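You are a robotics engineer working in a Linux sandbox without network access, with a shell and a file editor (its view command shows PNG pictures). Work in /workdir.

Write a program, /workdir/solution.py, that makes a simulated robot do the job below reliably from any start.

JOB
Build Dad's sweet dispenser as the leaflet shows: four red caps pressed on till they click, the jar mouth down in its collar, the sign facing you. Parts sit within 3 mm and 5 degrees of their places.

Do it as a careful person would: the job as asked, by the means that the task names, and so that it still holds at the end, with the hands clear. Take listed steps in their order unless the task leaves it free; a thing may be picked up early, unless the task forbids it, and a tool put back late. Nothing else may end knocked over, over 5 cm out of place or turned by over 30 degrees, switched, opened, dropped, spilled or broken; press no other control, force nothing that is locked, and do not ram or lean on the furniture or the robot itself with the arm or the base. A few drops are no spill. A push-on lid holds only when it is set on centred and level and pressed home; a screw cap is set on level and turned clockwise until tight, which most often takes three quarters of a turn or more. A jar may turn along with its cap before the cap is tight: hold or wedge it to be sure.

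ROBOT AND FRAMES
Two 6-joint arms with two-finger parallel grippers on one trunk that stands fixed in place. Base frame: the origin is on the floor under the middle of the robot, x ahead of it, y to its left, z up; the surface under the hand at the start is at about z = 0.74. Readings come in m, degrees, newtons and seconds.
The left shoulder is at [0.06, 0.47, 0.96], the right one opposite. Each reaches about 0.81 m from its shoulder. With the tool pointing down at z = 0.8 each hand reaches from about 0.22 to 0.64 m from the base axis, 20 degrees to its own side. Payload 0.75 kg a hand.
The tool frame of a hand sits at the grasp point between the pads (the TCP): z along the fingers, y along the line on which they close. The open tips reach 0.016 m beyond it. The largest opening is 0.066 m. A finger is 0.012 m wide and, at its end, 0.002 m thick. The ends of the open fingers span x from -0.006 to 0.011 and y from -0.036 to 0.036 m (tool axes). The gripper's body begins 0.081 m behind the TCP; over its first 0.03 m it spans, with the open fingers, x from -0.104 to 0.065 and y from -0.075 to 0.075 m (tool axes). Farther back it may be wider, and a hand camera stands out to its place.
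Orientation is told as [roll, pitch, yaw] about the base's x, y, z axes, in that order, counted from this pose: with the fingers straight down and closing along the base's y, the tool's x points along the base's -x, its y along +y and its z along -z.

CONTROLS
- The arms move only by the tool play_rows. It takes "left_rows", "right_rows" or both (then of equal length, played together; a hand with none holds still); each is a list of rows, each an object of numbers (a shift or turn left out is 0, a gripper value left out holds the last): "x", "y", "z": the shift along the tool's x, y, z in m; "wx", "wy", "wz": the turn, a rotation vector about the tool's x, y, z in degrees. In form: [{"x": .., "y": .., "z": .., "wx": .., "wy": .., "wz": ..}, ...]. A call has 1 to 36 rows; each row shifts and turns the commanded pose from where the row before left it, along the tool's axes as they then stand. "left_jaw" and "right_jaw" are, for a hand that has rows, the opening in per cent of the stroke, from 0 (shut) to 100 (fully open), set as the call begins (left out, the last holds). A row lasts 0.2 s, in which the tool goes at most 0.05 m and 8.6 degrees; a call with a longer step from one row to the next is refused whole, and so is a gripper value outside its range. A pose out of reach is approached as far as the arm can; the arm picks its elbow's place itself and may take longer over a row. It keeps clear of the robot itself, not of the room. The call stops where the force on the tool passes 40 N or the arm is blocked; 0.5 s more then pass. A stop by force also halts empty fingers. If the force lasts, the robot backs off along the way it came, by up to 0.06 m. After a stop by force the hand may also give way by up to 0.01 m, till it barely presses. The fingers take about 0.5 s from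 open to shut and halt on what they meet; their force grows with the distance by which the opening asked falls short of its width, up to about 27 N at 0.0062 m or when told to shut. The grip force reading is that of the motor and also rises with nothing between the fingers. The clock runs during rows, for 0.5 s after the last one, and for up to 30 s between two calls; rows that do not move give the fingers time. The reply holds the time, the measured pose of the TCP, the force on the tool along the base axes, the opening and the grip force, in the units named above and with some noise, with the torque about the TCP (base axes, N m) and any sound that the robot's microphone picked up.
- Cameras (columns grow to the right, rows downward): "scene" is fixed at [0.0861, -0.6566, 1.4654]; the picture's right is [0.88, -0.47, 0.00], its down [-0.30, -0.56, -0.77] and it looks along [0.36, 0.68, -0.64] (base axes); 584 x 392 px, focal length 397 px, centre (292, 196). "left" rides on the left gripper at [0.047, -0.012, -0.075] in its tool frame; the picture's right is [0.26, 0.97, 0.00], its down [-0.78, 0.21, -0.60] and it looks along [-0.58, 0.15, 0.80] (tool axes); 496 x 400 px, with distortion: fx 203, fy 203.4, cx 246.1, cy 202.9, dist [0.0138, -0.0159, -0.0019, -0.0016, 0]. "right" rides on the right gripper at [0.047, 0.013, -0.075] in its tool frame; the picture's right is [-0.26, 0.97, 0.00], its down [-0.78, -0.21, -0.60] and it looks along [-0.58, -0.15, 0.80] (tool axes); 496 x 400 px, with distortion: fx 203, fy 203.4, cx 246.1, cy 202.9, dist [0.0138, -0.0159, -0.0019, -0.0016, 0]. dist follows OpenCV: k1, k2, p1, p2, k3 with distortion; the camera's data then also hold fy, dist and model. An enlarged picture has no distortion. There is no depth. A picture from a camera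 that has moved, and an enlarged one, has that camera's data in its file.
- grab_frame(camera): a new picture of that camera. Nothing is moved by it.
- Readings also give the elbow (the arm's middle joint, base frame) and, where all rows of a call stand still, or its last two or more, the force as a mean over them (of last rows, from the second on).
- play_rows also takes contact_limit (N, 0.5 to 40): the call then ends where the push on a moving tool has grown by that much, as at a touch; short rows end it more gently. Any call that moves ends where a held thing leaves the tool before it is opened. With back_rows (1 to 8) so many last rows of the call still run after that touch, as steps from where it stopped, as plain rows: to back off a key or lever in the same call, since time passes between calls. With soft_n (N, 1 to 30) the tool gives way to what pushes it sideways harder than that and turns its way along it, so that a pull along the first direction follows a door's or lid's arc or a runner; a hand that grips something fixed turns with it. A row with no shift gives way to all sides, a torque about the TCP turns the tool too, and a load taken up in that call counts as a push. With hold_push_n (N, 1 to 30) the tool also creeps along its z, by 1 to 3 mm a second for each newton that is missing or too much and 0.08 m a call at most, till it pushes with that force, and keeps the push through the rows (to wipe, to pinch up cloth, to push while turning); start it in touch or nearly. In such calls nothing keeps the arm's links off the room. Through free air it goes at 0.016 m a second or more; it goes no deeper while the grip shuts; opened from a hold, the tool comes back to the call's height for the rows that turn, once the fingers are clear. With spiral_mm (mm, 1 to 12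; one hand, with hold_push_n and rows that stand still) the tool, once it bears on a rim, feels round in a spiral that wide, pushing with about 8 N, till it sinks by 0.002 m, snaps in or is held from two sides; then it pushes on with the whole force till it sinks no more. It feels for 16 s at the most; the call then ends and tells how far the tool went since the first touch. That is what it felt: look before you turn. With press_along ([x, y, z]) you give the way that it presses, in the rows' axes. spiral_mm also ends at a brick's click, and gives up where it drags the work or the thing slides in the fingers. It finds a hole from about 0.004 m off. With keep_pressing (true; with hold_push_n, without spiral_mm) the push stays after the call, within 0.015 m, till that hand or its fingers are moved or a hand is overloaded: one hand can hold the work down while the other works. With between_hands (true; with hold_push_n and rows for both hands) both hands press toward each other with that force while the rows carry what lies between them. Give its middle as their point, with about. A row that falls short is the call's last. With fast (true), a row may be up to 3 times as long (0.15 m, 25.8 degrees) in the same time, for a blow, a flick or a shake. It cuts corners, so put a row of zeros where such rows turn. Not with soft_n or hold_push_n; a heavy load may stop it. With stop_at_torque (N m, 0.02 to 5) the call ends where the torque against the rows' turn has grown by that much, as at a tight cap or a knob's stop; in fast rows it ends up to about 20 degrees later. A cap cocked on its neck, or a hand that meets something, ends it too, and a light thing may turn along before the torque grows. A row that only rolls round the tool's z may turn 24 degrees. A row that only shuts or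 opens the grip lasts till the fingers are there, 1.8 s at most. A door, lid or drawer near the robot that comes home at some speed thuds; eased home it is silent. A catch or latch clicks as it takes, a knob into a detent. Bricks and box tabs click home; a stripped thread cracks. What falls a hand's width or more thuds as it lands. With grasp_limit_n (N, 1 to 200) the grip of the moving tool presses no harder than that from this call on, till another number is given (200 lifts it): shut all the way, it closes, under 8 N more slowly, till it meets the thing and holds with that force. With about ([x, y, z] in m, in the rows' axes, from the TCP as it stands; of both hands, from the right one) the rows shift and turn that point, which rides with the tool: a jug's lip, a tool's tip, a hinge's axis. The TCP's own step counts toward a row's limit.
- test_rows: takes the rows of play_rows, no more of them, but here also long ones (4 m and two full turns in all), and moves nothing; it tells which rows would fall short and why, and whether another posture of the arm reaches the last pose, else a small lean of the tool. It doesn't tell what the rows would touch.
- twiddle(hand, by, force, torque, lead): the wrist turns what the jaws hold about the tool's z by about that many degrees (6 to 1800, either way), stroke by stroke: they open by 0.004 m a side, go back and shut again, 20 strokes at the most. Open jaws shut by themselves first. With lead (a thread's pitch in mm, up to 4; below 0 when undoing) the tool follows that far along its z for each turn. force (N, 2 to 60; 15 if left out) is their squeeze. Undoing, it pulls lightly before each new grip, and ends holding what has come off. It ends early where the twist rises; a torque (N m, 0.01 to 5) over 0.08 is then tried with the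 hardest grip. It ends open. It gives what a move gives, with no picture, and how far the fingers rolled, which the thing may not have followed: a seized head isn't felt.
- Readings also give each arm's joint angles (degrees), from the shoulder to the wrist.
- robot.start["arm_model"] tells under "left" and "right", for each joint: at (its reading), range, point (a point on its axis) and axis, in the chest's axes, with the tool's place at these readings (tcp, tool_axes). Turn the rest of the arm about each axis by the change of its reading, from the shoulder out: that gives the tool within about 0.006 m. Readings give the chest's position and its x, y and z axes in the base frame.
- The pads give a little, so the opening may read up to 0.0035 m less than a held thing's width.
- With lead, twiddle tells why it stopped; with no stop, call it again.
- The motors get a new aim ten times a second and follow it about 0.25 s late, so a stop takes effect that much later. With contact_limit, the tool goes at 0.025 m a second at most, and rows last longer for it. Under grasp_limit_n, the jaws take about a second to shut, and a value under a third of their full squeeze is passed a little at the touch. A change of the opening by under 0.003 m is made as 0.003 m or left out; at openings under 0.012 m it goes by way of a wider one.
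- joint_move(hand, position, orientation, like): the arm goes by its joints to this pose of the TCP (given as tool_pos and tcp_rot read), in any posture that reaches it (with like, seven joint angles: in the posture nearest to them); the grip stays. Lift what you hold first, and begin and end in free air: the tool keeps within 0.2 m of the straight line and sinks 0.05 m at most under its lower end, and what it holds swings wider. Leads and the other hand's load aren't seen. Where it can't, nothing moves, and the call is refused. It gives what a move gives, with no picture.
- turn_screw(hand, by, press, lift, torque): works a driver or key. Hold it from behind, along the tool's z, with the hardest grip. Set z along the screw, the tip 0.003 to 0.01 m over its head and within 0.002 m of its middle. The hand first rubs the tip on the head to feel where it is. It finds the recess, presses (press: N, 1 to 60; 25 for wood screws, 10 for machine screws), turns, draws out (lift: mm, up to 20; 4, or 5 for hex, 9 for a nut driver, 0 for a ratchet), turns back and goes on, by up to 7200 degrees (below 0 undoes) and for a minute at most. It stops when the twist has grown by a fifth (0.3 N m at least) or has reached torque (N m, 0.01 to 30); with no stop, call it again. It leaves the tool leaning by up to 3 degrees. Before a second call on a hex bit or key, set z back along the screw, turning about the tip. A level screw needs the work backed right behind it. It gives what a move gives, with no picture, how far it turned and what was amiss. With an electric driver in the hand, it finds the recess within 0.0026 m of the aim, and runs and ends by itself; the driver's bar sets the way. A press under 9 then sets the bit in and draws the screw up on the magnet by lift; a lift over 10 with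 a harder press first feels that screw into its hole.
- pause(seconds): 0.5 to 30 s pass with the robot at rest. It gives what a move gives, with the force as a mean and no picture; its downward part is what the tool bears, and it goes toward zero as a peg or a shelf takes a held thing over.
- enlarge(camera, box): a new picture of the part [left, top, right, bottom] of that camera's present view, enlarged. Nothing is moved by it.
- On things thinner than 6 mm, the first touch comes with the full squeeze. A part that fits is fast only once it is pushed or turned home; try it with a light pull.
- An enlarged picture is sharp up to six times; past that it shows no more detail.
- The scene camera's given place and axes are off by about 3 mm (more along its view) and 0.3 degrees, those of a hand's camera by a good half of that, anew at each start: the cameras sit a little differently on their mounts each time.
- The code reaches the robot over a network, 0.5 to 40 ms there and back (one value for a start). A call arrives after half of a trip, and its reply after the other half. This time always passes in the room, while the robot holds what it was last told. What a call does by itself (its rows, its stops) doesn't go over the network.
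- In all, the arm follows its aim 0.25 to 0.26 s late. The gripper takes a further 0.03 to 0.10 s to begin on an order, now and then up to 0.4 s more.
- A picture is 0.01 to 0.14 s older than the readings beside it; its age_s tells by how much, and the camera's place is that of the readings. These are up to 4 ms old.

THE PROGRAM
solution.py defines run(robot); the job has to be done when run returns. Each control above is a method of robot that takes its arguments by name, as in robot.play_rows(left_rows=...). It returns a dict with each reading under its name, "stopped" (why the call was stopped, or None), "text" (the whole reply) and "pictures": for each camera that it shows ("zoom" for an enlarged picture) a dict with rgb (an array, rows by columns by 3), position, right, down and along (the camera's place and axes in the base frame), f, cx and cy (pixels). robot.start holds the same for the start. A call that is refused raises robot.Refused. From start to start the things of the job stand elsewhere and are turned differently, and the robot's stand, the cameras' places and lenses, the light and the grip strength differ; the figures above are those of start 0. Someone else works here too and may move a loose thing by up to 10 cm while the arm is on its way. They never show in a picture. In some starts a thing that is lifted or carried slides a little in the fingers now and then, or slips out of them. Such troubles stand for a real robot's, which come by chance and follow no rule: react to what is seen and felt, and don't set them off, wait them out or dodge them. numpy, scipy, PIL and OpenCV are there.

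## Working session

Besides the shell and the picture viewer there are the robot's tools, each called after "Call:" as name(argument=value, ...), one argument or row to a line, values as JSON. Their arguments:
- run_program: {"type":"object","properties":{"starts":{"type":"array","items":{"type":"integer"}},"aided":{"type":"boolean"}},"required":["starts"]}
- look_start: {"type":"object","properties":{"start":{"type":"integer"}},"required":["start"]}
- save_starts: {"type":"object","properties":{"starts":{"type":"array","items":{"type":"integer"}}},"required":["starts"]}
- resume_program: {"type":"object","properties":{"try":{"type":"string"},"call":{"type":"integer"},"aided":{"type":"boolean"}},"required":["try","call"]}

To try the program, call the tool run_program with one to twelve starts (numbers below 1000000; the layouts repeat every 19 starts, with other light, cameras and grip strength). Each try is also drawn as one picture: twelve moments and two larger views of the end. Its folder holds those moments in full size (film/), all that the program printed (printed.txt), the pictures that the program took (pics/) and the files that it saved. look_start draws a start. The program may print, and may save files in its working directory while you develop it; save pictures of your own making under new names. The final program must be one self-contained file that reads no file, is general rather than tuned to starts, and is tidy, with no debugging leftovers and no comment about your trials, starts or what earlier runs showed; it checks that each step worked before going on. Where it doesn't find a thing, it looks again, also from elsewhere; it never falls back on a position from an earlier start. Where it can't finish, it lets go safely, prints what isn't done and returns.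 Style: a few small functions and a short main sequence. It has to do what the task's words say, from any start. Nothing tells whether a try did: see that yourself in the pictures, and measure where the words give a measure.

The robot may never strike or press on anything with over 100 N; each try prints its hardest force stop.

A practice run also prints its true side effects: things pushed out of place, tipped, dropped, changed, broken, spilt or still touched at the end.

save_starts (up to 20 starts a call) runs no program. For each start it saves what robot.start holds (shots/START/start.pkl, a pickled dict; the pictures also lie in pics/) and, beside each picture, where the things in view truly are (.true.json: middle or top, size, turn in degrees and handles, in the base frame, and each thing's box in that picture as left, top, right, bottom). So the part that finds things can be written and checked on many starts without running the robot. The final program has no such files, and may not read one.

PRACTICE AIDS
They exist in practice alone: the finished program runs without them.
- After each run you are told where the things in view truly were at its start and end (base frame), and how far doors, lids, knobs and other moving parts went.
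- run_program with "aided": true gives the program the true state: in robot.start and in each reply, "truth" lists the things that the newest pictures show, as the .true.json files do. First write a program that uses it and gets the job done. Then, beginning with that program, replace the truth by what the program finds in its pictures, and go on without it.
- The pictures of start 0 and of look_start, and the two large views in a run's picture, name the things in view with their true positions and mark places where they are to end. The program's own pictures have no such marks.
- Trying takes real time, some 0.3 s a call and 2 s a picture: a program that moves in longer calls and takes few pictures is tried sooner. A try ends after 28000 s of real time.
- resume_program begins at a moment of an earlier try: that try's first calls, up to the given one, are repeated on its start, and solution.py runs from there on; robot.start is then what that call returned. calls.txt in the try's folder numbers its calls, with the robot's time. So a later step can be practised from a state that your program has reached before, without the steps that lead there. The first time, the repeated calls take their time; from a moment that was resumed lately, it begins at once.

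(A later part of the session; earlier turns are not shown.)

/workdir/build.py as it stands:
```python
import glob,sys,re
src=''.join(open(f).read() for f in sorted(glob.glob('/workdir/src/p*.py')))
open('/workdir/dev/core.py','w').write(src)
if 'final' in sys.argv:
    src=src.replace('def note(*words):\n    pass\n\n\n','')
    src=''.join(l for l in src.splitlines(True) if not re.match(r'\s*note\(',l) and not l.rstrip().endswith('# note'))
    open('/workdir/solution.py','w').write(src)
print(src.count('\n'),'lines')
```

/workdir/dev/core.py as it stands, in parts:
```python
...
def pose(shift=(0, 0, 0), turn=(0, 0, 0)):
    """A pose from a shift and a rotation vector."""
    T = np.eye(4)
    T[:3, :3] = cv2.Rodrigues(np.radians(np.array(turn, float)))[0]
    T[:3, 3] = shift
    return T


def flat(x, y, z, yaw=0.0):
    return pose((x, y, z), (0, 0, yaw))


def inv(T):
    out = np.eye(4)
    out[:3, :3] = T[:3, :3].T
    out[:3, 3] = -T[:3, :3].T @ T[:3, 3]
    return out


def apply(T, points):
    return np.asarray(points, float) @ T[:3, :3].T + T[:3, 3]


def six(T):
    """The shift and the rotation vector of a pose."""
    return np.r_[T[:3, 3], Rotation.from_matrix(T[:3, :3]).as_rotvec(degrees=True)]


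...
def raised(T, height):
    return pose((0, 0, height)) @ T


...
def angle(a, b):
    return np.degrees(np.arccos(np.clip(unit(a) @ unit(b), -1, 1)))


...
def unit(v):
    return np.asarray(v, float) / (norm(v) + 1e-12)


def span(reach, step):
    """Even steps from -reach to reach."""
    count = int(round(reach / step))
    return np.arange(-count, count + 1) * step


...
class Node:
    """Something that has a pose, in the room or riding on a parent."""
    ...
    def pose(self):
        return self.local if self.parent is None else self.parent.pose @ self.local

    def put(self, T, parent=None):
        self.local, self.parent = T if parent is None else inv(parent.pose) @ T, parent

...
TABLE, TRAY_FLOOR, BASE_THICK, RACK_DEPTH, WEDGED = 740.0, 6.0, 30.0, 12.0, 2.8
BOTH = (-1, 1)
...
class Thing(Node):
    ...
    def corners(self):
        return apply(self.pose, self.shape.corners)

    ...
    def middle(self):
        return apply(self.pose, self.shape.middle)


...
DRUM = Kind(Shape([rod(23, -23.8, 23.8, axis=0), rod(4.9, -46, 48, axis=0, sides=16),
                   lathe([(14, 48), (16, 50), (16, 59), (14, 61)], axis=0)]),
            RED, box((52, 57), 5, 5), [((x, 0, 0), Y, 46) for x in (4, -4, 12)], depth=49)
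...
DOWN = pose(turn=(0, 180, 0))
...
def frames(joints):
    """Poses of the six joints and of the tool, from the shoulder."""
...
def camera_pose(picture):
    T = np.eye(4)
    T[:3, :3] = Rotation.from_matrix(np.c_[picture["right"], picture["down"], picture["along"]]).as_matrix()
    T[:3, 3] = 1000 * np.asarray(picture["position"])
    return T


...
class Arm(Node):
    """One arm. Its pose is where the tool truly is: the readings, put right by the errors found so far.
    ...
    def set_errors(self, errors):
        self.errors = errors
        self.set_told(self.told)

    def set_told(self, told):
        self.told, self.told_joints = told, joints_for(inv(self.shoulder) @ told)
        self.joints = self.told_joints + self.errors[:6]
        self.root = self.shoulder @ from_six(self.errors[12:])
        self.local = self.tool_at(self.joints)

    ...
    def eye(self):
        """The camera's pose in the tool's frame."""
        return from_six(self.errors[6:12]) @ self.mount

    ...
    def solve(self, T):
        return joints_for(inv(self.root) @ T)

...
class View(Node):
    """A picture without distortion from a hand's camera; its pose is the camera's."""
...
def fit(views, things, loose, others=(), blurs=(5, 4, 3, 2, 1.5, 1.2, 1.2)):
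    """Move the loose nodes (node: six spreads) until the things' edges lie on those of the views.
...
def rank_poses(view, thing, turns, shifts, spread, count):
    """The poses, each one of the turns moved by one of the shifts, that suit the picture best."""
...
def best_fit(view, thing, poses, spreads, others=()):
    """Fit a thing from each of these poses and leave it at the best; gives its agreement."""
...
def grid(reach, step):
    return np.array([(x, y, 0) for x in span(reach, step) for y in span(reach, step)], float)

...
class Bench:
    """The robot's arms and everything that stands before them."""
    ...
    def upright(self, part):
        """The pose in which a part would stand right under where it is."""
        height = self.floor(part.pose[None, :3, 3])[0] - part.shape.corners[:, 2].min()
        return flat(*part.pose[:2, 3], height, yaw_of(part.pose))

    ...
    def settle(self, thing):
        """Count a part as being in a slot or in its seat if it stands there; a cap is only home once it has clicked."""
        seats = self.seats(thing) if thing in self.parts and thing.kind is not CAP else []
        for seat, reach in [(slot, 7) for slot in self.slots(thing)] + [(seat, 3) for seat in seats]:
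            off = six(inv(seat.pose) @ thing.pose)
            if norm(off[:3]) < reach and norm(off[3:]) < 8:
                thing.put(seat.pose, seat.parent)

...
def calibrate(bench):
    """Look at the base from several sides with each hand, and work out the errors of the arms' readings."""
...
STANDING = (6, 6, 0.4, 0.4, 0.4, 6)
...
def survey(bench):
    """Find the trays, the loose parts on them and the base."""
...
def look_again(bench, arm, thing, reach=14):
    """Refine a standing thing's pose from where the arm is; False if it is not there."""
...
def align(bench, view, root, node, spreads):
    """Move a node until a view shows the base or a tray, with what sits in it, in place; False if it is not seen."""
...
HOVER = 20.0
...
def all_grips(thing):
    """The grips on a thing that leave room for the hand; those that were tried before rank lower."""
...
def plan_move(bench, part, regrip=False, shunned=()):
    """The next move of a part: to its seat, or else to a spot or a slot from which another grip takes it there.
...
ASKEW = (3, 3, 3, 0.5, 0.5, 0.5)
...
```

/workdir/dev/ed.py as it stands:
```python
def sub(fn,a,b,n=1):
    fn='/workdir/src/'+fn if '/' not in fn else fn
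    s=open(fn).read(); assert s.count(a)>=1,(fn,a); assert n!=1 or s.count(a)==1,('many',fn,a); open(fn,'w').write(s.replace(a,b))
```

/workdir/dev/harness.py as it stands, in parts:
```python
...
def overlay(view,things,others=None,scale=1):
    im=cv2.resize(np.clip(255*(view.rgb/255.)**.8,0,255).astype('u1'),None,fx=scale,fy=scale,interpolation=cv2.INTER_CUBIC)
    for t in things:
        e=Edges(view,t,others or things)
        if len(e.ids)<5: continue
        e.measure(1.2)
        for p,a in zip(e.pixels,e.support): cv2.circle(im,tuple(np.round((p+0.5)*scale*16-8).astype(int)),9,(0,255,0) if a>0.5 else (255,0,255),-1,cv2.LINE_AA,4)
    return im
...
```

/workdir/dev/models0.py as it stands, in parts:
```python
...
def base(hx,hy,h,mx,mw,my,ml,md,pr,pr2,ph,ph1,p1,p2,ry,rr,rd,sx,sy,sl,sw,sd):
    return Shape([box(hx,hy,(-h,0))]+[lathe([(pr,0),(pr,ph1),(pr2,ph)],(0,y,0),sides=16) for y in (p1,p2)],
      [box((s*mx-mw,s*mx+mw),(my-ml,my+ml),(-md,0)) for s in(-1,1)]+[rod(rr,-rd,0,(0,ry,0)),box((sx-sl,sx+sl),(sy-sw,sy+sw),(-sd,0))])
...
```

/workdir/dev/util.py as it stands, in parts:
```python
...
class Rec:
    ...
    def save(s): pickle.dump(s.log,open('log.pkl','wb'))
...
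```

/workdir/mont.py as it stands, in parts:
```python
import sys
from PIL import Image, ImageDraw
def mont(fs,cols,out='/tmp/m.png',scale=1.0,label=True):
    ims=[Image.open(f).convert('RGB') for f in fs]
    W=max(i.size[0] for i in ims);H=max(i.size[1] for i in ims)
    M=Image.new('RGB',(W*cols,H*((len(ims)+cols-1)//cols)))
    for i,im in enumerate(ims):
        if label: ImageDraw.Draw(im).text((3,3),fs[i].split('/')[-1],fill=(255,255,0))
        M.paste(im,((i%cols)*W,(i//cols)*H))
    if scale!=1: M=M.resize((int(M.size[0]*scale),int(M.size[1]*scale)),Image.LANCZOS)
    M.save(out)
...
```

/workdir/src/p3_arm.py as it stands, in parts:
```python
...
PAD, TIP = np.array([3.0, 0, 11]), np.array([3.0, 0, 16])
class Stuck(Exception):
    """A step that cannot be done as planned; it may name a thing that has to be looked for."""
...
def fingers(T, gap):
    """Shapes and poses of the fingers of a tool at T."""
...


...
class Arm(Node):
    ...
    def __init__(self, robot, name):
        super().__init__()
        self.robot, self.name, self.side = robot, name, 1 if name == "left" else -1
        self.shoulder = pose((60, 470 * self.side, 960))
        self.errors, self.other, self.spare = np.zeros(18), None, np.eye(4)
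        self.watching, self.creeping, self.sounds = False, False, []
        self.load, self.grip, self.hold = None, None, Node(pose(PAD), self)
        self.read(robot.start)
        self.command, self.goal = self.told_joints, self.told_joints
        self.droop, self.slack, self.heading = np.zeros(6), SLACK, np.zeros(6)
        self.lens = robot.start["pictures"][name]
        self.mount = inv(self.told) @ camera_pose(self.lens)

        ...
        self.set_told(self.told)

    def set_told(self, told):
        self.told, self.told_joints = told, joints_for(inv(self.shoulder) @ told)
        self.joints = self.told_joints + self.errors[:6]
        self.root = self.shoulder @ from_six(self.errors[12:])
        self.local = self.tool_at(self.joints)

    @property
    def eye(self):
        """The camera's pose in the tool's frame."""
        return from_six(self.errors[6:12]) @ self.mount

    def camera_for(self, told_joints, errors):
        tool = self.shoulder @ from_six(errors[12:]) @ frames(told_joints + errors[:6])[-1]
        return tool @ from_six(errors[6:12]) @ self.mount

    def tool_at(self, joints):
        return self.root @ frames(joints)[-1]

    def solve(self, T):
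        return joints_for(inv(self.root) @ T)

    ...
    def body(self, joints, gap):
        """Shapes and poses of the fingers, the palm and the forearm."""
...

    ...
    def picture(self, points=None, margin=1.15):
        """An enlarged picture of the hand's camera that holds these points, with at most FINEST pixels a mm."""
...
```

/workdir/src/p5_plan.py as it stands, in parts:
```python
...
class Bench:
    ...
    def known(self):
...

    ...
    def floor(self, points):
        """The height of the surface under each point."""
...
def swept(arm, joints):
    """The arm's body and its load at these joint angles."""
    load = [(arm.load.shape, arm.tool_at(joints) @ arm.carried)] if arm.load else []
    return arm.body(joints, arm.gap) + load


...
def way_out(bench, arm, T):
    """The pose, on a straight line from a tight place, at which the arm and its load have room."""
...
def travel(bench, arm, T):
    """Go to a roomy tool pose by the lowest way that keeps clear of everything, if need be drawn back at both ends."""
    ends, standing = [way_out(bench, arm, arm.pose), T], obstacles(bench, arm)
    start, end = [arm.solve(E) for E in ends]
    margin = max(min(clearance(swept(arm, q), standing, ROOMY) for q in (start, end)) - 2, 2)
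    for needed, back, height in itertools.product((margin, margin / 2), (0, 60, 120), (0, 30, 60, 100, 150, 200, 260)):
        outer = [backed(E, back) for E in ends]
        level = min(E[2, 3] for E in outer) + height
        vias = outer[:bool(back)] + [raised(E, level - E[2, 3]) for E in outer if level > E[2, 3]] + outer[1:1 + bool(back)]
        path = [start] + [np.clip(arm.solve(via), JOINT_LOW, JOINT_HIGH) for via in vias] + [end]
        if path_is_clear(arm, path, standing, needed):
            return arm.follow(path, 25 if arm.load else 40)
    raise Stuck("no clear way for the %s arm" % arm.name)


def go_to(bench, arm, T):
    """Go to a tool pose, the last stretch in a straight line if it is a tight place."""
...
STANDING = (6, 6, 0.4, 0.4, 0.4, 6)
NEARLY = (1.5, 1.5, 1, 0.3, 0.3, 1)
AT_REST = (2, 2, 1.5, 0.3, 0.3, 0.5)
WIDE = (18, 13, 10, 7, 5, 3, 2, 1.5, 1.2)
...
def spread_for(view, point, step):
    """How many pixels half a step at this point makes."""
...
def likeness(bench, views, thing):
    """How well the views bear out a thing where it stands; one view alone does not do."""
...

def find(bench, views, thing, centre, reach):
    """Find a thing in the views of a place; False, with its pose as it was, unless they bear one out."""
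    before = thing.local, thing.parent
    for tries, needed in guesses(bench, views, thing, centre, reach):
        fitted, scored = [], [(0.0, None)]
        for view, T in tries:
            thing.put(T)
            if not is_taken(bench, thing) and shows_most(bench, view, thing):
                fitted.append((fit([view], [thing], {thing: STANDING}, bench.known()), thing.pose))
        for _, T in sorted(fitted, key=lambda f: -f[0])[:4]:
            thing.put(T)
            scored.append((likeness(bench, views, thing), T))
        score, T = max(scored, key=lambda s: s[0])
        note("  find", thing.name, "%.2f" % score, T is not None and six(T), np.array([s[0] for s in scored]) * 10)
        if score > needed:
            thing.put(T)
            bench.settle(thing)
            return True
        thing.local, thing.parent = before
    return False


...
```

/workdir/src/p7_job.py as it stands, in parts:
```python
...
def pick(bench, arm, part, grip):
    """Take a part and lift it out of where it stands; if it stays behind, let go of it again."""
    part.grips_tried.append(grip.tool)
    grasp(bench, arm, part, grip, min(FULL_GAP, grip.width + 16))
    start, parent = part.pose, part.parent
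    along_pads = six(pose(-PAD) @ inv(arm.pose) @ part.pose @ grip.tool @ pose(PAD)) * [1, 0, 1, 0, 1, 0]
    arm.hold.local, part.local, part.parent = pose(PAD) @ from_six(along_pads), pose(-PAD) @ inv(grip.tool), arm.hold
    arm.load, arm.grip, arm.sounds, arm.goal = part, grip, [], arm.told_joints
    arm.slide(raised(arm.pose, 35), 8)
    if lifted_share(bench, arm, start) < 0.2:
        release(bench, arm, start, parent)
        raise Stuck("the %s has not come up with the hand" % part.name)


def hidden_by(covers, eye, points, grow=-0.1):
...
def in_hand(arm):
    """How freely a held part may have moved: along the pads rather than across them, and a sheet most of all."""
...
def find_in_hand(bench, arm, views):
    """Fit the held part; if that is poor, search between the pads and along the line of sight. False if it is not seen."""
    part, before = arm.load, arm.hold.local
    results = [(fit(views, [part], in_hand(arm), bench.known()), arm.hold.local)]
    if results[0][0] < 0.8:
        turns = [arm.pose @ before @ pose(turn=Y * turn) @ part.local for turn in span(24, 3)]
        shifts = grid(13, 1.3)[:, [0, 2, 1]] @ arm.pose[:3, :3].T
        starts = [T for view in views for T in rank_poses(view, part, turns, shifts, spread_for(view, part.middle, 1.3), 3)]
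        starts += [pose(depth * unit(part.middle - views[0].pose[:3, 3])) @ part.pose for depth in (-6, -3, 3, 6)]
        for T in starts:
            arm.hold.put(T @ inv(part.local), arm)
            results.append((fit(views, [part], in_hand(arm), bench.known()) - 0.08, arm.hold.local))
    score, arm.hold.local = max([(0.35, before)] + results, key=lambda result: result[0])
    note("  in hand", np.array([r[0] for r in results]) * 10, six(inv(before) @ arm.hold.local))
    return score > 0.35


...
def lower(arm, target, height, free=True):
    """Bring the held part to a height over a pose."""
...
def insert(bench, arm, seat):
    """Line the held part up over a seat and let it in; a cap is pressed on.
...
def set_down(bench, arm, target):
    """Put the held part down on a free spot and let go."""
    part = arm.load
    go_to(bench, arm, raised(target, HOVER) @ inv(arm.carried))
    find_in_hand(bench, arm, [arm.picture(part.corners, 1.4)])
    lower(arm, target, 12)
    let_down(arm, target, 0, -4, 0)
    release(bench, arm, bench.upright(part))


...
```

```bash
cd /workdir; cat runs/062_start176/printed.txt; cat runs/062_start173/printed.txt; sed -n 215,260p runs/062_start176/calls.txt | cut -c1-200; ls runs/062_start176/ runs/062_start176/pics | head -40; ls /tmp/*.py
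```

```text
Mishap: the base is not where it was
Mishap: the right side board is not where it was
Mishap: the right side board is not to be found
Mishap: the right side board is not to be found
Mishap: the right side board is not to be found
Mishap: the right side board is not to be found
Mishap: the right side board is not to be found
Stopped: the right side board is not to be found
Not in place: right side board, left side board, drum, acrylic pane, back panel, top plate, cap 1, cap 2, cap 3, cap 4, jar, dish, sign
Mishap: the left arm was stopped: stopped in row 7 (left hand): the held thing left the tool; the commanded pose is now the measured one
Mishap: the drum is not where it was
Mishap: the drum is not where it was
Mishap: the drum is not where it was
Mishap: the drum is not where it was
Mishap: the drum is not where it was
Mishap: the drum is not where it was
Stopped: the drum is not where it was
Not in place: drum, acrylic pane, back panel, top plate, cap 1, cap 2, cap 3, cap 4, jar, dish, sign
215 452.3 s play_rows
216 457.9 s play_rows
217 457.9 s enlarge
218 459.5 s play_rows
219 460.8 s play_rows
220 462.2 s play_rows
221 463.5 s play_rows
222 464.8 s play_rows
223 466.1 s play_rows
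224 467.5 s play_rows
225 468.8 s play_rows
226 470.1 s play_rows
227 471.4 s play_rows
228 472.8 s play_rows
229 474.1 s play_rows
230 475.2 s play_rows
231 476.5 s play_rows
232 479.5 s play_rows
233 480.8 s play_rows
234 487.4 s play_rows
235 487.4 s enlarge
236 488.8 s play_rows
237 490.1 s play_rows
238 496.5 s play_rows
239 497.6 s play_rows
240 498.8 s play_rows
241 500.1 s play_rows
242 501.2 s play_rows
243 505.2 s play_rows
244 505.2 s enlarge
245 508.9 s play_rows
246 509.0 s enlarge
247 513.9 s play_rows
248 514.0 s enlarge
249 521.1 s play_rows
250 521.1 s enlarge
251 524.8 s play_rows
252 524.9 s enlarge
253 529.8 s play_rows
254 529.8 s enlarge
255 537.0 s play_rows
256 537.0 s enlarge
257 540.8 s play_rows
258 540.8 s enlarge
259 545.8 s play_rows
260 545.8 s enlarge
runs/062_start176/:
calls.txt
film
film.png
pics
printed.txt
solution.py

runs/062_start176/pics:
000_left.json
000_left.png
000_right.json
000_right.png
000_scene.json
000_scene.png
005_zoom.json
005_zoom.png
008_zoom.json
008_zoom.png
010_zoom.json
010_zoom.png
013_zoom.json
013_zoom.png
015_zoom.json
015_zoom.png
018_zoom.json
018_zoom.png
020_zoom.json
020_zoom.png
023_zoom.json
023_zoom.png
027_zoom.json
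027_zoom.png
030_zoom.json
030_zoom.png
032_zoom.json
032_zoom.png
035_zoom.json
035_zoom.png
037_zoom.json
/tmp/c.py
/tmp/c2.py
/tmp/c3.py
/tmp/c4.py
/tmp/dbg.py
/tmp/e1.py
/tmp/e2.py
/tmp/lay.py
/tmp/m47.py
/tmp/m58.py
/tmp/ov.py
/tmp/pv.py
/tmp/pw.py
/tmp/pw2.py
/tmp/t.py
/tmp/t1.py
/tmp/t2.py
/tmp/t3.py
/tmp/t4.py
/tmp/ws.py
```

```bash
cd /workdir
cd dev; cat > /tmp/ed14.py <<'EOF'
import sys; sys.path.insert(0,'/workdir/dev')
from ed import sub
sub('p3_arm.py', '''        self.load, self.grip, self.hold = None, None, Node(pose(PAD), self)
''', '''        self.load, self.grip, self.hold, self.sag = None, None, Node(pose(PAD), self), 0.0
''')
sub('p3_arm.py', '''    @property
    def bound_for(self):''', '''    @property
    def overlap(self):
        """How far the load could slide down before it leaves the fingers."""
        return min(self.load.corners[:, 2].max() - apply(self.pose, TIP)[2], 45)

    @property
    def bound_for(self):''')
sub('p5_plan.py', '''    """The arm's body and its load at these joint angles."""
    load = [(arm.load.shape, arm.tool_at(joints) @ arm.carried)] if arm.load else []
    return arm.body(joints, arm.gap) + load
''', '''    """The arm's body at these joint angles, and its load both as it is held and as it would hang after sliding down."""
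    load = [(arm.load.shape, raised(arm.tool_at(joints) @ arm.carried, -sag)) for sag in {0.0, arm.sag} if arm.load]
    return arm.body(joints, arm.gap) + load
''')
sub('p5_plan.py', '''    raise Stuck("no clear way for the %s arm" % arm.name)
''', '''    if not arm.load or not arm.sag:
        raise Stuck("no clear way for the %s arm" % arm.name)
    arm.sag = 0.0
    travel(bench, arm, T)
''')
sub('p7_job.py', '''        raise Stuck("the %s has not come up with the hand" % part.name)
''', '''        raise Stuck("the %s has not come up with the hand" % part.name)
    arm.sag = arm.overlap - 12 if arm.overlap > HOVER else 0.0
''')
sub('p7_job.py', '''    """Fit the held part; if that is poor, search between the pads and along the line of sight. False if it is not seen."""
    part, before = arm.load, arm.hold.local
    results = [(fit(views, [part], in_hand(arm), bench.known()), arm.hold.local)]
    if results[0][0] < 0.8:
        turns = [arm.pose @ before @ pose(turn=Y * turn) @ part.local for turn in span(24, 3)]
        shifts = grid(13, 1.3)[:, [0, 2, 1]] @ arm.pose[:3, :3].T
        starts = [T for view in views for T in rank_poses(view, part, turns, shifts, spread_for(view, part.middle, 1.3), 3)]
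        starts += [pose(depth * unit(part.middle - views[0].pose[:3, 3])) @ part.pose for depth in (-6, -3, 3, 6)]
        for T in starts:
            arm.hold.put(T @ inv(part.local), arm)
            results.append((fit(views, [part], in_hand(arm), bench.known()) - 0.08, arm.hold.local))
''', '''    """Fit the held part; while that is poor, search along the line of sight and ever lower between the pads.

    False if it is not seen.
    """
    part, before, down = arm.load, arm.hold.local, unit(arm.pose[2, 1] * arm.pose[:3, 1] - Z)
    slides, turns = np.arange(0, max(arm.overlap, 1), 20), [arm.pose @ before @ pose(turn=Y * turn) @ part.local for turn in span(24, 3)]
    results = [(fit(views, [part], in_hand(arm), bench.known()), arm.hold.local)]
    starts = [pose(depth * unit(part.middle - views[0].pose[:3, 3])) @ part.pose for depth in (-6, -3, 3, 6)]
    for slide in slides:
        if max(score for score, _ in results) < (0.7 if slide else 0.8):
            shifts = grid(13, 1.3)[:, [0, 2, 1]] @ arm.pose[:3, :3].T + slide * down
            starts += [T for view in views for T in rank_poses(view, part, turns, shifts, spread_for(view, part.middle, 1.3), 3)]
            while starts:
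                arm.hold.put(starts.pop() @ inv(part.local), arm)
                results.append((fit(views, [part], in_hand(arm), bench.known()) - (0.16 if slide else 0.08), arm.hold.local))
''')
sub('p7_job.py', '''    go_to(bench, arm, raised(target, HOVER) @ inv(arm.carried))
    find_in_hand(bench, arm, [arm.picture(part.corners, 1.4)])
''', '''    travel(bench, arm, way_out(bench, arm, raised(target, HOVER) @ inv(arm.carried)))
    find_in_hand(bench, arm, [arm.picture(np.vstack([part.corners, part.corners - Z * arm.sag]), 1.4)])
    lower(arm, target, HOVER)
''')
sub('p5_plan.py', '''NEARLY = (1.5''', '''TIPPED = (6, 6, 6, 10, 10, 6)
NEARLY = (1.5''')
sub('p5_plan.py', '''def find(bench, views, thing, centre, reach):''', '''def tipped_poses(bench, views, part, T):
    """(likeness, pose) of a part that lies tipped, as on a rim or a rack, near a pose; they count for less than level ones."""
    rolls, found = part.kind is DRUM, []
    for tilt in [15 * side * axis for side in BOTH for axis in (Y, X)[:2 - rolls]]:
        part.put(raised(T, 6) @ pose(turn=tilt))
        for blurs in (WIDE, WIDE[3:]):
            fit(views, [part], {part: np.where(rolls * np.arange(6) == 3, 0.1, TIPPED)}, bench.known(), blurs)
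        if angle(part.pose[:3, 2], Z) > 6 and (part.corners[:, 2] - bench.floor(part.corners)).min() > -4:
            found.append((likeness(bench, views, part) - 0.1, part.pose))
    return found


def find(bench, views, thing, centre, reach):''')
sub('p5_plan.py', '''            scored.append((likeness(bench, views, thing), T))
''', '''            scored.append((likeness(bench, views, thing), T))
        if thing in bench.parts and thing.grips_tried and not thing.kind.clear and max(s[0] for s in scored) < 0.85:
            scored += [found for _, T in scored[1:] for found in tipped_poses(bench, views, thing, T)]
''')
EOF
python3 /tmp/ed14.py; cd ..; python3 build.py; grep -h "  find" runs/059_start16*/printed.txt | awk '{print $2,$3,$4,$5}' | head -40; ls runs/059_start166 runs/059_start166/v | head -30; cat dev/harness.py | head -40; cat runs/062_start176/pics/229_zoom.json
```

```text
2000 lines
runs/059_start166:
calls.txt
film
film.png
log.txt
moves.txt
pics
printed.txt
solution.py
state_acrylic_pane.pkl
state_back_panel.pkl
state_base.pkl
state_cap_1.pkl
state_cap_2.pkl
state_cap_3.pkl
state_cap_4.pkl
state_chute.pkl
state_dish.pkl
state_drum.pkl
state_jar.pkl
state_left_side_board.pkl
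state_review.pkl
state_right_side_board.pkl
state_sign.pkl
state_survey.pkl
state_top_plate.pkl
v

runs/059_start166/v:
004.jpg
import pickle,time,os,sys,traceback
import numpy as np, cv2
import core
from core import *
np.set_printoptions(precision=1,suppress=True,linewidth=200)
class Rec:
    def __init__(s,robot):
        s.robot=robot; s.start=robot.start; s.Refused=robot.Refused; s.n=0; s.truth={}; s.note(robot.start); s.log=[]
    def note(s,r):
        tr=r.get('truth')
        if tr: s.truth=tr['things'] if isinstance(tr,dict) else tr
    def __getattr__(s,n):
        if n.startswith('__'): raise AttributeError(n)
        def f(**k):
            r=getattr(s.robot,n)(**k); s.n+=1; s.note(r); return r
        return f
_log=None
def log(*a):
    global _log
    if _log is None or _log.name!=os.path.abspath('log.txt'): _log=open(os.path.abspath('log.txt'),'a')
    print(*a,file=_log,flush=True)
def overlay(view,things,others=None,scale=1):
    im=cv2.resize(np.clip(255*(view.rgb/255.)**.8,0,255).astype('u1'),None,fx=scale,fy=scale,interpolation=cv2.INTER_CUBIC)
    for t in things:
        e=Edges(view,t,others or things)
        if len(e.ids)<5: continue
        e.measure(1.2)
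        for p,a in zip(e.pixels,e.support): cv2.circle(im,tuple(np.round((p+0.5)*scale*16-8).astype(int)),9,(0,255,0) if a>0.5 else (255,0,255),-1,cv2.LINE_AA,4)
    return im
# ---- logging of notes, views, checkpoints
VIEWS=[]; CUR={}
def install_hooks(R,b,keep=True):
    os.makedirs('v',exist_ok=True); CUR.update(R=R,b=b,view=None)
    def flush():
        while VIEWS:
            v=VIEWS.pop(); ts=[]
            for t in b.known():
                n=Thing(t.name,t.kind); n.put(CUR['poses'].get(t.name,t.pose)); ts.append(n)
            cv2.imwrite('v/%03d.jpg'%v.n,np.hstack([np.clip(255*(v.rgb/255.)**.8,0,255).astype('u1'),overlay(v,ts)])[...,::-1],[1,92])
            if keep: pickle.dump(dict(tag=str(v.n),arm=v.hand,rgb=v.rgb,f=v.f,centre=v.centre,pose=v.pose,fingers=[T for _,T in v.fingers],other=[T for _,T in v.other_arm],truth=v.truth,tool=v.tool,gap=v.gap,prior=v.prior,post={t.name:t.pose for t in ts},load=v.load),open('v/%03d.pkl'%v.n,'wb'))
{"position": [0.4314, -0.1652, 0.989], "right": [-0.2604, -0.9649, -0.0336], "down": [-0.797, 0.1951, 0.5717], "along": [-0.545, 0.1757, -0.8198], "f": 173.0, "cx": 238.6, "cy": 196.5, "age_s": 0.126}
```

```bash
cd /workdir; python3 mont.py 3 0.8 runs/062_start173/pics/{282,284,287,289}_zoom.png runs/062_start176/pics/{226,229,230,233,234}_zoom.png
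```

```text
(no output)
```

View /tmp/m.png

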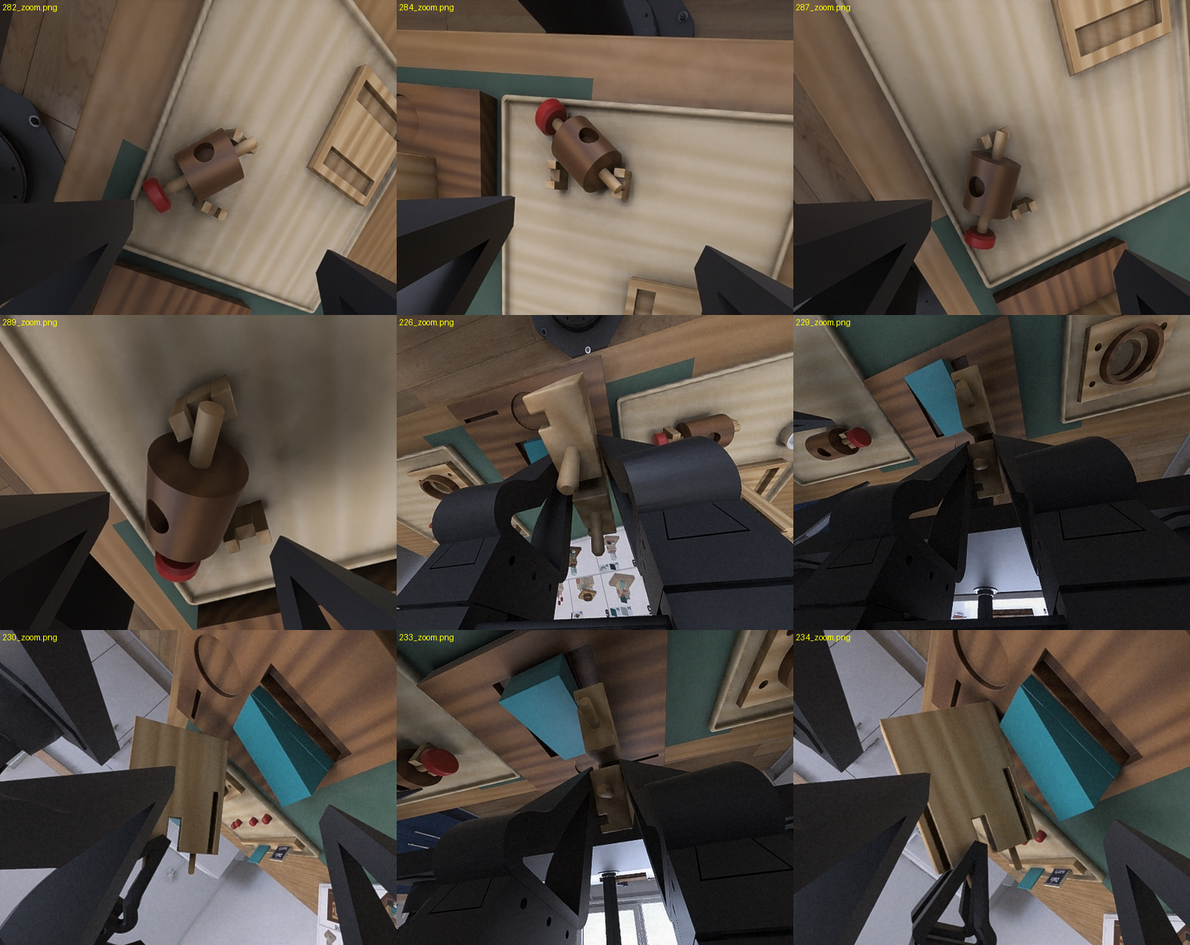

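Call:
save_starts(
  starts=[173,176],
)

```text
shots/173: start.pkl, pics/000_scene.true.json, pics/000_right.true.json, pics/000_left.true.json
shots/176: start.pkl, pics/000_scene.true.json, pics/000_right.true.json, pics/000_left.true.json
```

```bash
cd /workdir; ls runs/062_start173/pics/*zoom.png | sed 's/.*\///; s/_zoom.png//' | tr '\n' ' '; echo; ls runs/062_start176/pics/*zoom.png | sed 's/.*\///; s/_zoom.png//' | tr '\n' ' '; grep -h "  find" runs/059_start16*/log.txt | grep -v tray | sed 's/\[.*//' | awk '{print $NF}' | sort | uniq -c | tr '\n' ' '
```

```text
005 008 010 013 015 018 020 023 025 028 032 035 037 040 042 045 047 051 054 056 060 063 065 068 070 073 075 085 089 092 099 103 112 116 117 119 120 133 134 145 146 152 153 157 164 169 170 172 173 190 191 200 201 207 208 211 219 222 223 225 226 239 240 250 251 256 257 262 270 282 284 287 289 298 300 303 305 314 316 319 322 324 326 328 330 333 336 338 340 343 352 354 356 359 368 370 372 375 384 386 388 391 
005 008 010 013 015 018 020 023 027 030 032 035 037 040 042 045 049 051 054 058 061 063 066 068 071 073 083 087 090 094 100 104 112 115 140 148 152 153 155 156 170 171 175 176 182 183 187 194 197 216 226 229 230 233 234 244 246 248 252 271 281 283 285 287 289 291 294 296 298 300 302 304 308 310 312 315 318 320 323 325 327 331 333 335 337 339 341 345 347 349 351 353 355 365 367 369 373 375 377 379 381 383 385 387 389 392 394 396 398 400 402 404 406 408 412 414 416 419 421 423 427 429 431 434 436 438 440 442 444 448 450 452 454 456 458 468 470 472 474 476 478 480 482 484 486 489 491 494 496 498 501 503 505 509 511 513 516 518 520 522 524 526 530 532 534 536 538 540 549 551 553 556 558 560 562 564 566 568 570 572 575 577 579 583 585 587 590 592 594 597 599 601 603 605 608 611 613 615 617 619 621 630 632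 634 637 639 641 643 645 647 649 651 653 656 658 660 664 666 668 671 673 675 678 680 682 684 686 688 691 694 696 698 700 702       1 0.10       1 0.30       2 0.72       2 0.73       1 0.79       1 0.81       1 0.83       1 0.84       4 0.85      18 0.86      14 0.87       9 0.88       5 0.89       3 0.90       6 0.91      12 0.92       9 0.93       9 0.94       5 0.95       4 0.96      11 0.97       4 0.98       1 0.99 
```

```bash
cd /workdir
cat > dev/offline.py <<'EOF'
"""replay plain pictures of an unaided run: calibration + survey"""
import pickle,sys,glob,json,os,time; sys.path.insert(0,'/workdir/dev')
from harness import *
from PIL import Image
class Stub:
    Refused=ValueError
    def __init__(s,n): s.start=pickle.load(open('/workdir/shots/%d/start.pkl'%n,'rb'))
def data(run,k):
    f='/workdir/runs/%s/pics/%03d_zoom'%(run,k); d=json.load(open(f+'.json')); d['rgb']=np.array(Image.open(f+'.png').convert('RGB')); return d
def shot(run,k,arm,gap=66):
    d=data(run,k); arm.gap=gap; arm.set_told(camera_pose(d)@inv(arm.mount)); return View(d,arm)
def away(arm): arm.gap=66; arm.set_told(flat(270,430*arm.side,1120)@DOWN)
def numbers(run): return sorted(int(f.split('/')[-1].split('_')[0]) for f in glob.glob('/workdir/runs/%s/pics/*zoom.png'%run))
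def setup(run):
    n=int(run.split('start')[1]); b=Bench(Stub(n)); cache='/tmp/off_%s.pkl'%run
    if not os.path.exists(cache):
        it=iter(numbers(run)); keep=core.travel,core.park,Arm.picture
        def tr(b,arm,T): arm.set_told(arm.shoulder@frames(arm.solve(T)-arm.errors[:6])[-1])
        core.travel=tr; Arm.picture=lambda s,*a,**k:shot(run,next(it),s)
        calibrate(b); survey(b); core.travel,core.park,Arm.picture=keep
        pickle.dump(([a.errors for a in b.arms],{t.name:t.pose for t in b.known()}),open(cache,'wb')); print('next pic',next(it))
    E,P=pickle.load(open(cache,'rb'))
    for a,e in zip(b.arms,E): a.set_errors(e); away(a)
    for t in [b.base]+b.trays+b.parts:
        if t.name in P: t.put(P[t.name]); b.settle(t)
    return b,{t.name:t for t in [b.base]+b.trays+b.parts}
EOF
cat > /tmp/o173.py <<'EOF'
import sys; sys.path.insert(0,'/workdir/dev')
from offline import *
run='062_start173'; b,N=setup(run); core.note=print
b.base.put(flat(368,4,770,-91))
for p in b.parts[:3]: p.put(b.base.pose@p.seat,b.base)
d=N['drum']; d.grips_tried.append(np.eye(4)); d.put(b.upright(d)); a=b.arms[0]; ims=[]
for ks,kk in (((282,284,287),289),((298,300,303),305),((384,386,388),391)):
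    V=[shot(run,k,a) for k in ks]; t=time.time(); print(find(b,V,d,np.r_[d.middle[:2],TABLE],140),six(d.pose),angle(d.pose[:3,2],Z),d.pose[2,:3],time.time()-t)
    v=shot(run,kk,a); a.picture=lambda *x,**k:v; print(look_again(b,a,d)); ims.append(np.hstack([overlay(x,[d],b.known()) for x in V[1:]+[v]]))
    m=plan_move(b,d); print(m and (m.arm.name,m.cost,six(m.grip.tool),m.seat is not None))
Image.fromarray(np.vstack(ims[:2])).save('/tmp/m.png')
EOF
cat > /tmp/o176.py <<'EOF'
import sys; sys.path.insert(0,'/workdir/dev')
from offline import *
run='062_start176'; b,N=setup(run); core.note=print
for k in (187,194,197,216,226): 
    d=data(run,k); print(k,d['position'])
print({n:six(t.pose) for n,t in N.items() if t.local is not None})
EOF
(python3 /tmp/o176.py > /tmp/o176.txt 2>&1 &) ; python3 /tmp/o173.py; cat /tmp/o176.txt
```

```text
next pic 75
  find drum 0.11 [348.2 223.2 773.1  -0.1   0.2 -90. ] [0.  1.1 1.1 1.1 0.3 0.5 0.3]
  find drum 0.11 [349.  222.2 769.1   0.    0.  -89.8] [0.  1.  1.  1.1 0.6 0.5 0.3]
  find drum 0.83 [ 327.8  223.7  773.9   13.7    6.1 -124.2] [0.  7.3 7.5 6.8 6.9 8.3 8.3 8.2 8.2 8.2 8.3 8.2 8.3]
True [ 327.8  223.7  773.9   13.7    6.1 -124.2] 12.215384736638661 [-0.2  0.   1. ] 3.983717441558838
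  look drum 9.189539178806925 [-0.1 -0.1  0.2  0.   0.2  0.1]
True
('left', np.float64(4.333710425908668), array([  3.1,   0. ,  11.4,   0. , 160. ,   0. ]), True)
  find drum 0.12 [348.5 224.3 773.1  -0.1   0.2 -92.4] [0.  1.1 1.1 1.2 0.4 0.4 0.4]
  find drum 0.92 [ 327.8  223.8  774.1   13.9    6.2 -124.2] [0.  9.2 9.2 9.2]
True [ 327.8  223.8  774.1   13.9    6.2 -124.2] 12.362001780879927 [-0.2  0.   1. ] 1.0807712078094482
  look drum 9.188102941295876 [ 0.  -0.2  0.1  0.   0.1  0.1]
True
('left', np.float64(4.240841125661174), array([  3.1,   0. ,  11.4,   0. , 160. ,   0. ]), True)
  find drum 0.12 [344.1 223.7 773.1  -0.1   0.2 -87.7] [0.  1.2 1.2 1.1 0.6 0.3 0.2]
  find drum 0.92 [ 327.9  223.8  774.1   14.     6.2 -124.2] [0.  9.2 9.2 9.2]
True [ 327.9  223.8  774.1   14.     6.2 -124.2] 12.457156529498722 [-0.2  0.   1. ] 1.0442805290222168
  look drum 8.735947840474038 [ 0.1 -0.1 -0.   0.  -0.1  0.1]
True
('left', np.float64(4.333324657446762), array([  3.1,   0. ,  11.4,   0. , 160. ,   0. ]), True)
next pic 73
187 [0.5323, 0.2833, 1.0007]
194 [0.563, 0.2843, 0.9438]
197 [0.3564, -0.0062, 0.959]
216 [0.2802, -0.0094, 1.0041]
226 [0.2848, -0.0138, 0.9558]
{'base': array([ 509.6, -136.1,  770. ,    0. ,   -0. ,  -77.6]), 'woodwork tray': array([475.4, 159.8, 739.8,  -0.1,   0.2, -90.5]), 'fittings tray': array([ 472.3, -420.4,  740.2,    0. ,   -0.1,  -90.4]), 'chute': array([544.7,  74.7, 746. ,  -0.1,  -0. , -90.7]), 'right side board': array([546.3, 259.1, 749.6,  -0.1,   0.2, -90.5]), 'left side board': array([545.7, 189.2, 749.6,  -0.1,   0.2, -90.5]), 'drum': array([399.1, 115. , 773.1,  -0.1,   0.2, -90.5]), 'acrylic pane': array([ 576.7, -513.2,  750.5,    0. ,   -0.1,  -90.4]), 'back panel': array([ 577.3, -421.2,  750.4,    0. ,   -0.1,  -90.4]), 'top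 plate': array([ 397.6, -339.1,  746. ,    0. ,    0. ,   89.7]), 'cap 1': array([ 507.1, -492.7,  746. ,    0. ,   -0. ,   -0. ]), 'cap 2': array([ 502.2, -453.5,  746. ,    0. ,   -0. ,   -0. ]), 'cap 3': array([ 507.7, -372.4,  746. ,    0. ,   -0. ,   -0. ]), 'cap 4': array([ 507.9, -312.4,  746. ,    0. ,   -0. ,    0. ]), 'jar': array([ 385.1, -537.1,  746. ,    0.1,    0.1,    1.5]), 'dish': array([441.2, 276.6, 746. ,   0.1,  -0.1,  -0.1]), 'sign': array([ 577.9, -329.2,  750.3,    0. ,   -0.1,  -90.4])}
```

View /tmp/m.png

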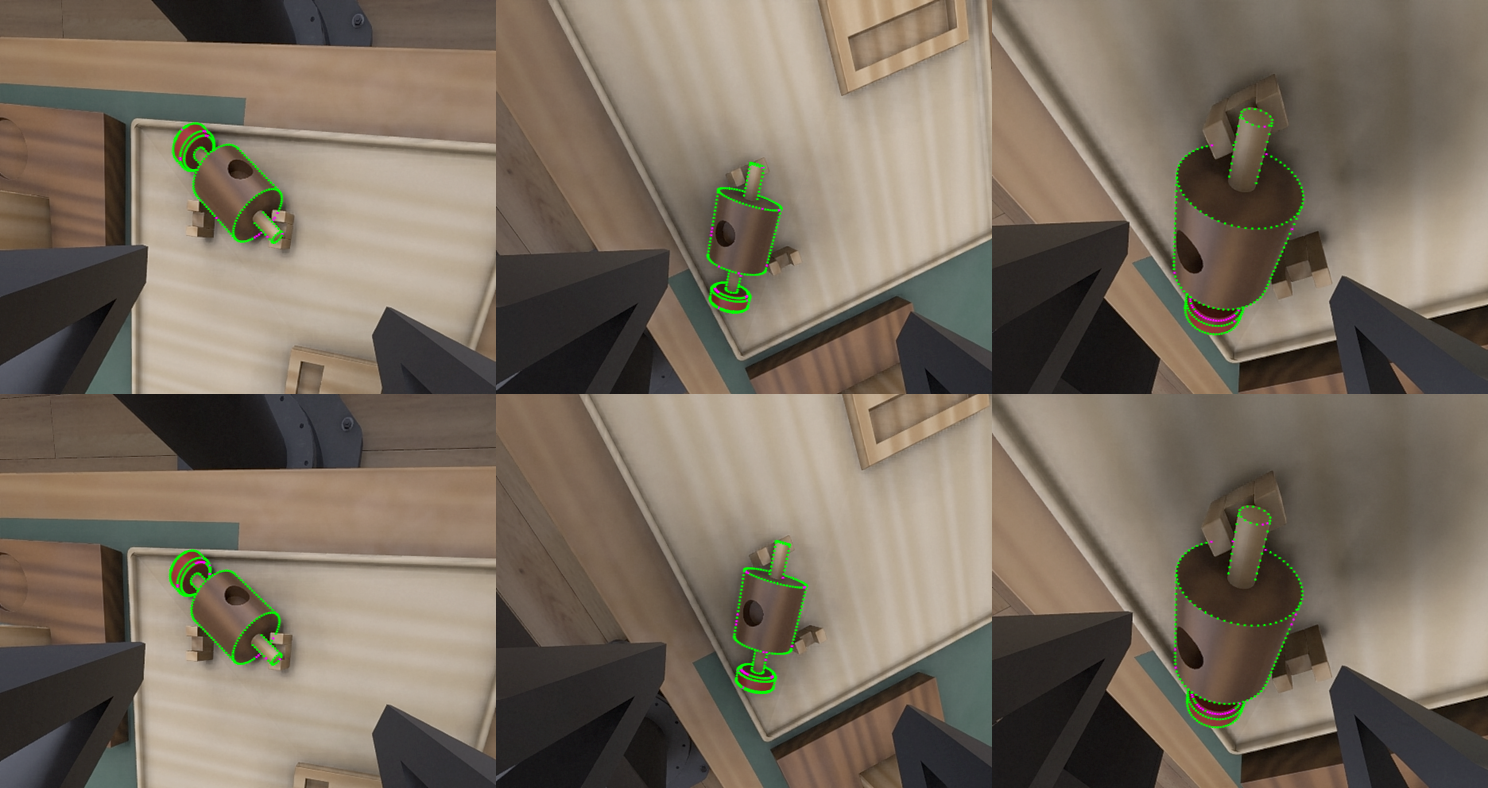

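```bash
cd /workdir; cat > /tmp/o176.py <<'EOF'
import sys; sys.path.insert(0,'/workdir/dev')
from offline import *
run='062_start176'; b,N=setup(run); core.note=print
L,R=b.arms; p=N['right side board']; ims=[]
v=shot(run,216,R); b.base.put(flat(365,-100,770,-90))
turns=[flat(365,-100,770,y) for y in range(-110,-70,3)]
print(best_fit(v,b.base,rank_poses(v,b.base,turns,grid(60,3),4,8),STANDING),six(b.base.pose))
v=shot(run,229,R,16); print(best_fit(v,b.base,rank_poses(v,b.base,turns,grid(60,3),4,8),STANDING),six(b.base.pose))
N['chute'].put(b.base.pose@N['chute'].seat,b.base)
v=shot(run,226,R,16); R.load=p; res=[]
for g in all_grips(p):
    R.hold.local,p.local,p.parent=pose(PAD),pose(-PAD)@inv(g.tool),R.hold
    if angle(p.pose[:3,2],Z)<12: res.append((fit([v],[p],in_hand(R),b.known()),g,R.hold.local,p.local))
s,R.grip,H,p.local=max(res,key=lambda r:r[0]); R.hold.local=H; print([r[0] for r in res],six(R.grip.tool),six(p.pose),R.overlap); ims.append(overlay(v,[p],b.known()))
for a,c in ((229,230),(233,234)):
    R.hold.local=H; shot(run,c,L); V=[shot(run,a,R,16),shot(run,c,L)]
    print(best_fit(V[0],b.base,rank_poses(V[0],b.base,turns,grid(60,3),4,8),STANDING),six(b.base.pose)); align(b,V[1],b.base,V[1],ASKEW)
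    for views in (V[:1],V):
        R.hold.local=H; t=time.time(); print(find_in_hand(b,R,views),six(p.pose),time.time()-t)
    ims+=[overlay(x,[p,b.base],b.known()) for x in V]
away(L); R.hold.local=H; v=shot(run,252,R,16); print(find_in_hand(b,R,[v]),six(p.pose)); ims.append(overlay(v,[p],b.known()))
Image.fromarray(np.vstack([np.hstack(ims[:3]),np.hstack(ims[3:])])).save('/tmp/m.png')
EOF
python3 /tmp/o176.py
```

```text
0.8086179149495207 [ 365.2 -101.3  770.1   -0.2   -0.2  -90.2]
0.6679441791101579 [ 384.9 -105.6  770.1    0.1   -0.   -87.5]
[0.4888836475965493, 0.820245727168553, 0.4881939572432097, 0.5230868341113378, 0.9399520770710348, 0.5029903055563771] [   0.     3.    83.   127.3 -127.3    0. ] [332.  -30.4 801.2  -1.6  -0.5 -89.7] 45
0.6679441791101579 [ 384.9 -105.6  770.1    0.1   -0.   -87.5]
  align [9.5] [ 0.3 -0.1  0.4  0.   0.   0.3]
  in hand [4.3 4.9 4.6 4.8 2.5 3.4 3.1 3.5 5.6 5.9 5.7 5.6 5.7 5.6] [ -3.6   0.7  32.   -0.3 -25.    0.2]
True [ 357.8 -152.   806.7   20.    18.3   88.2] 0.7459673881530762
  in hand [3.6 3.4 3.3 3.4 4.2 3.5 3.7 2.4 2.4 2.5 2.5 3.8 3.9 4.4 3.8 3.8 3.9 4.2 4.3 4.4 3.7 3.9 4. ] [-11.1   0.2  37.5  -1.1 -24.6   0.8]
True [ 350.8 -152.   800.9   19.1   18.6   87.6] 1.8482823371887207
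0.678737075558481 [ 385.1 -106.   770.    -0.2    0.1  -87.6]
  align [9.4] [ 0.7  0.3  0.6  0.  -0.   0.2]
  in hand [4.  3.4 3.9 4.3 3.  3.3 3.5 3.5 3.2 4.6 4.5 3.9 4.  4.1] [ -5.1   0.5  32.   -0.2 -26.5   0.1]
True [ 347.7 -143.1  792.4   38.8   37.8   84.7] 0.7317638397216797
  in hand [3.4 3.2 3.3 3.6 3.  3.8 3.4 2.4 2.6 2.8 2.5 3.6 3.7 3.8 2.9 3.6 3.8 3.3 3.4 3.3 3.4 2.5 2.5] [-10.4   0.8   8.    0.1  26.1  -0.3]
True [ 410.8 -142.7  791.9   -1.8   -3.8   90.6] 2.022876501083374
  in hand [4.5 4.8 4.5 5.3 4.1 4.  3.8 4.4 4.3 3.9 4.1 4.1 4.4 4.1] [-13.4  -0.6   7.1   1.   22.7   1.1]
True [ 350.7 -180.2  791.5   -1.    -2.1  -88.5]
```

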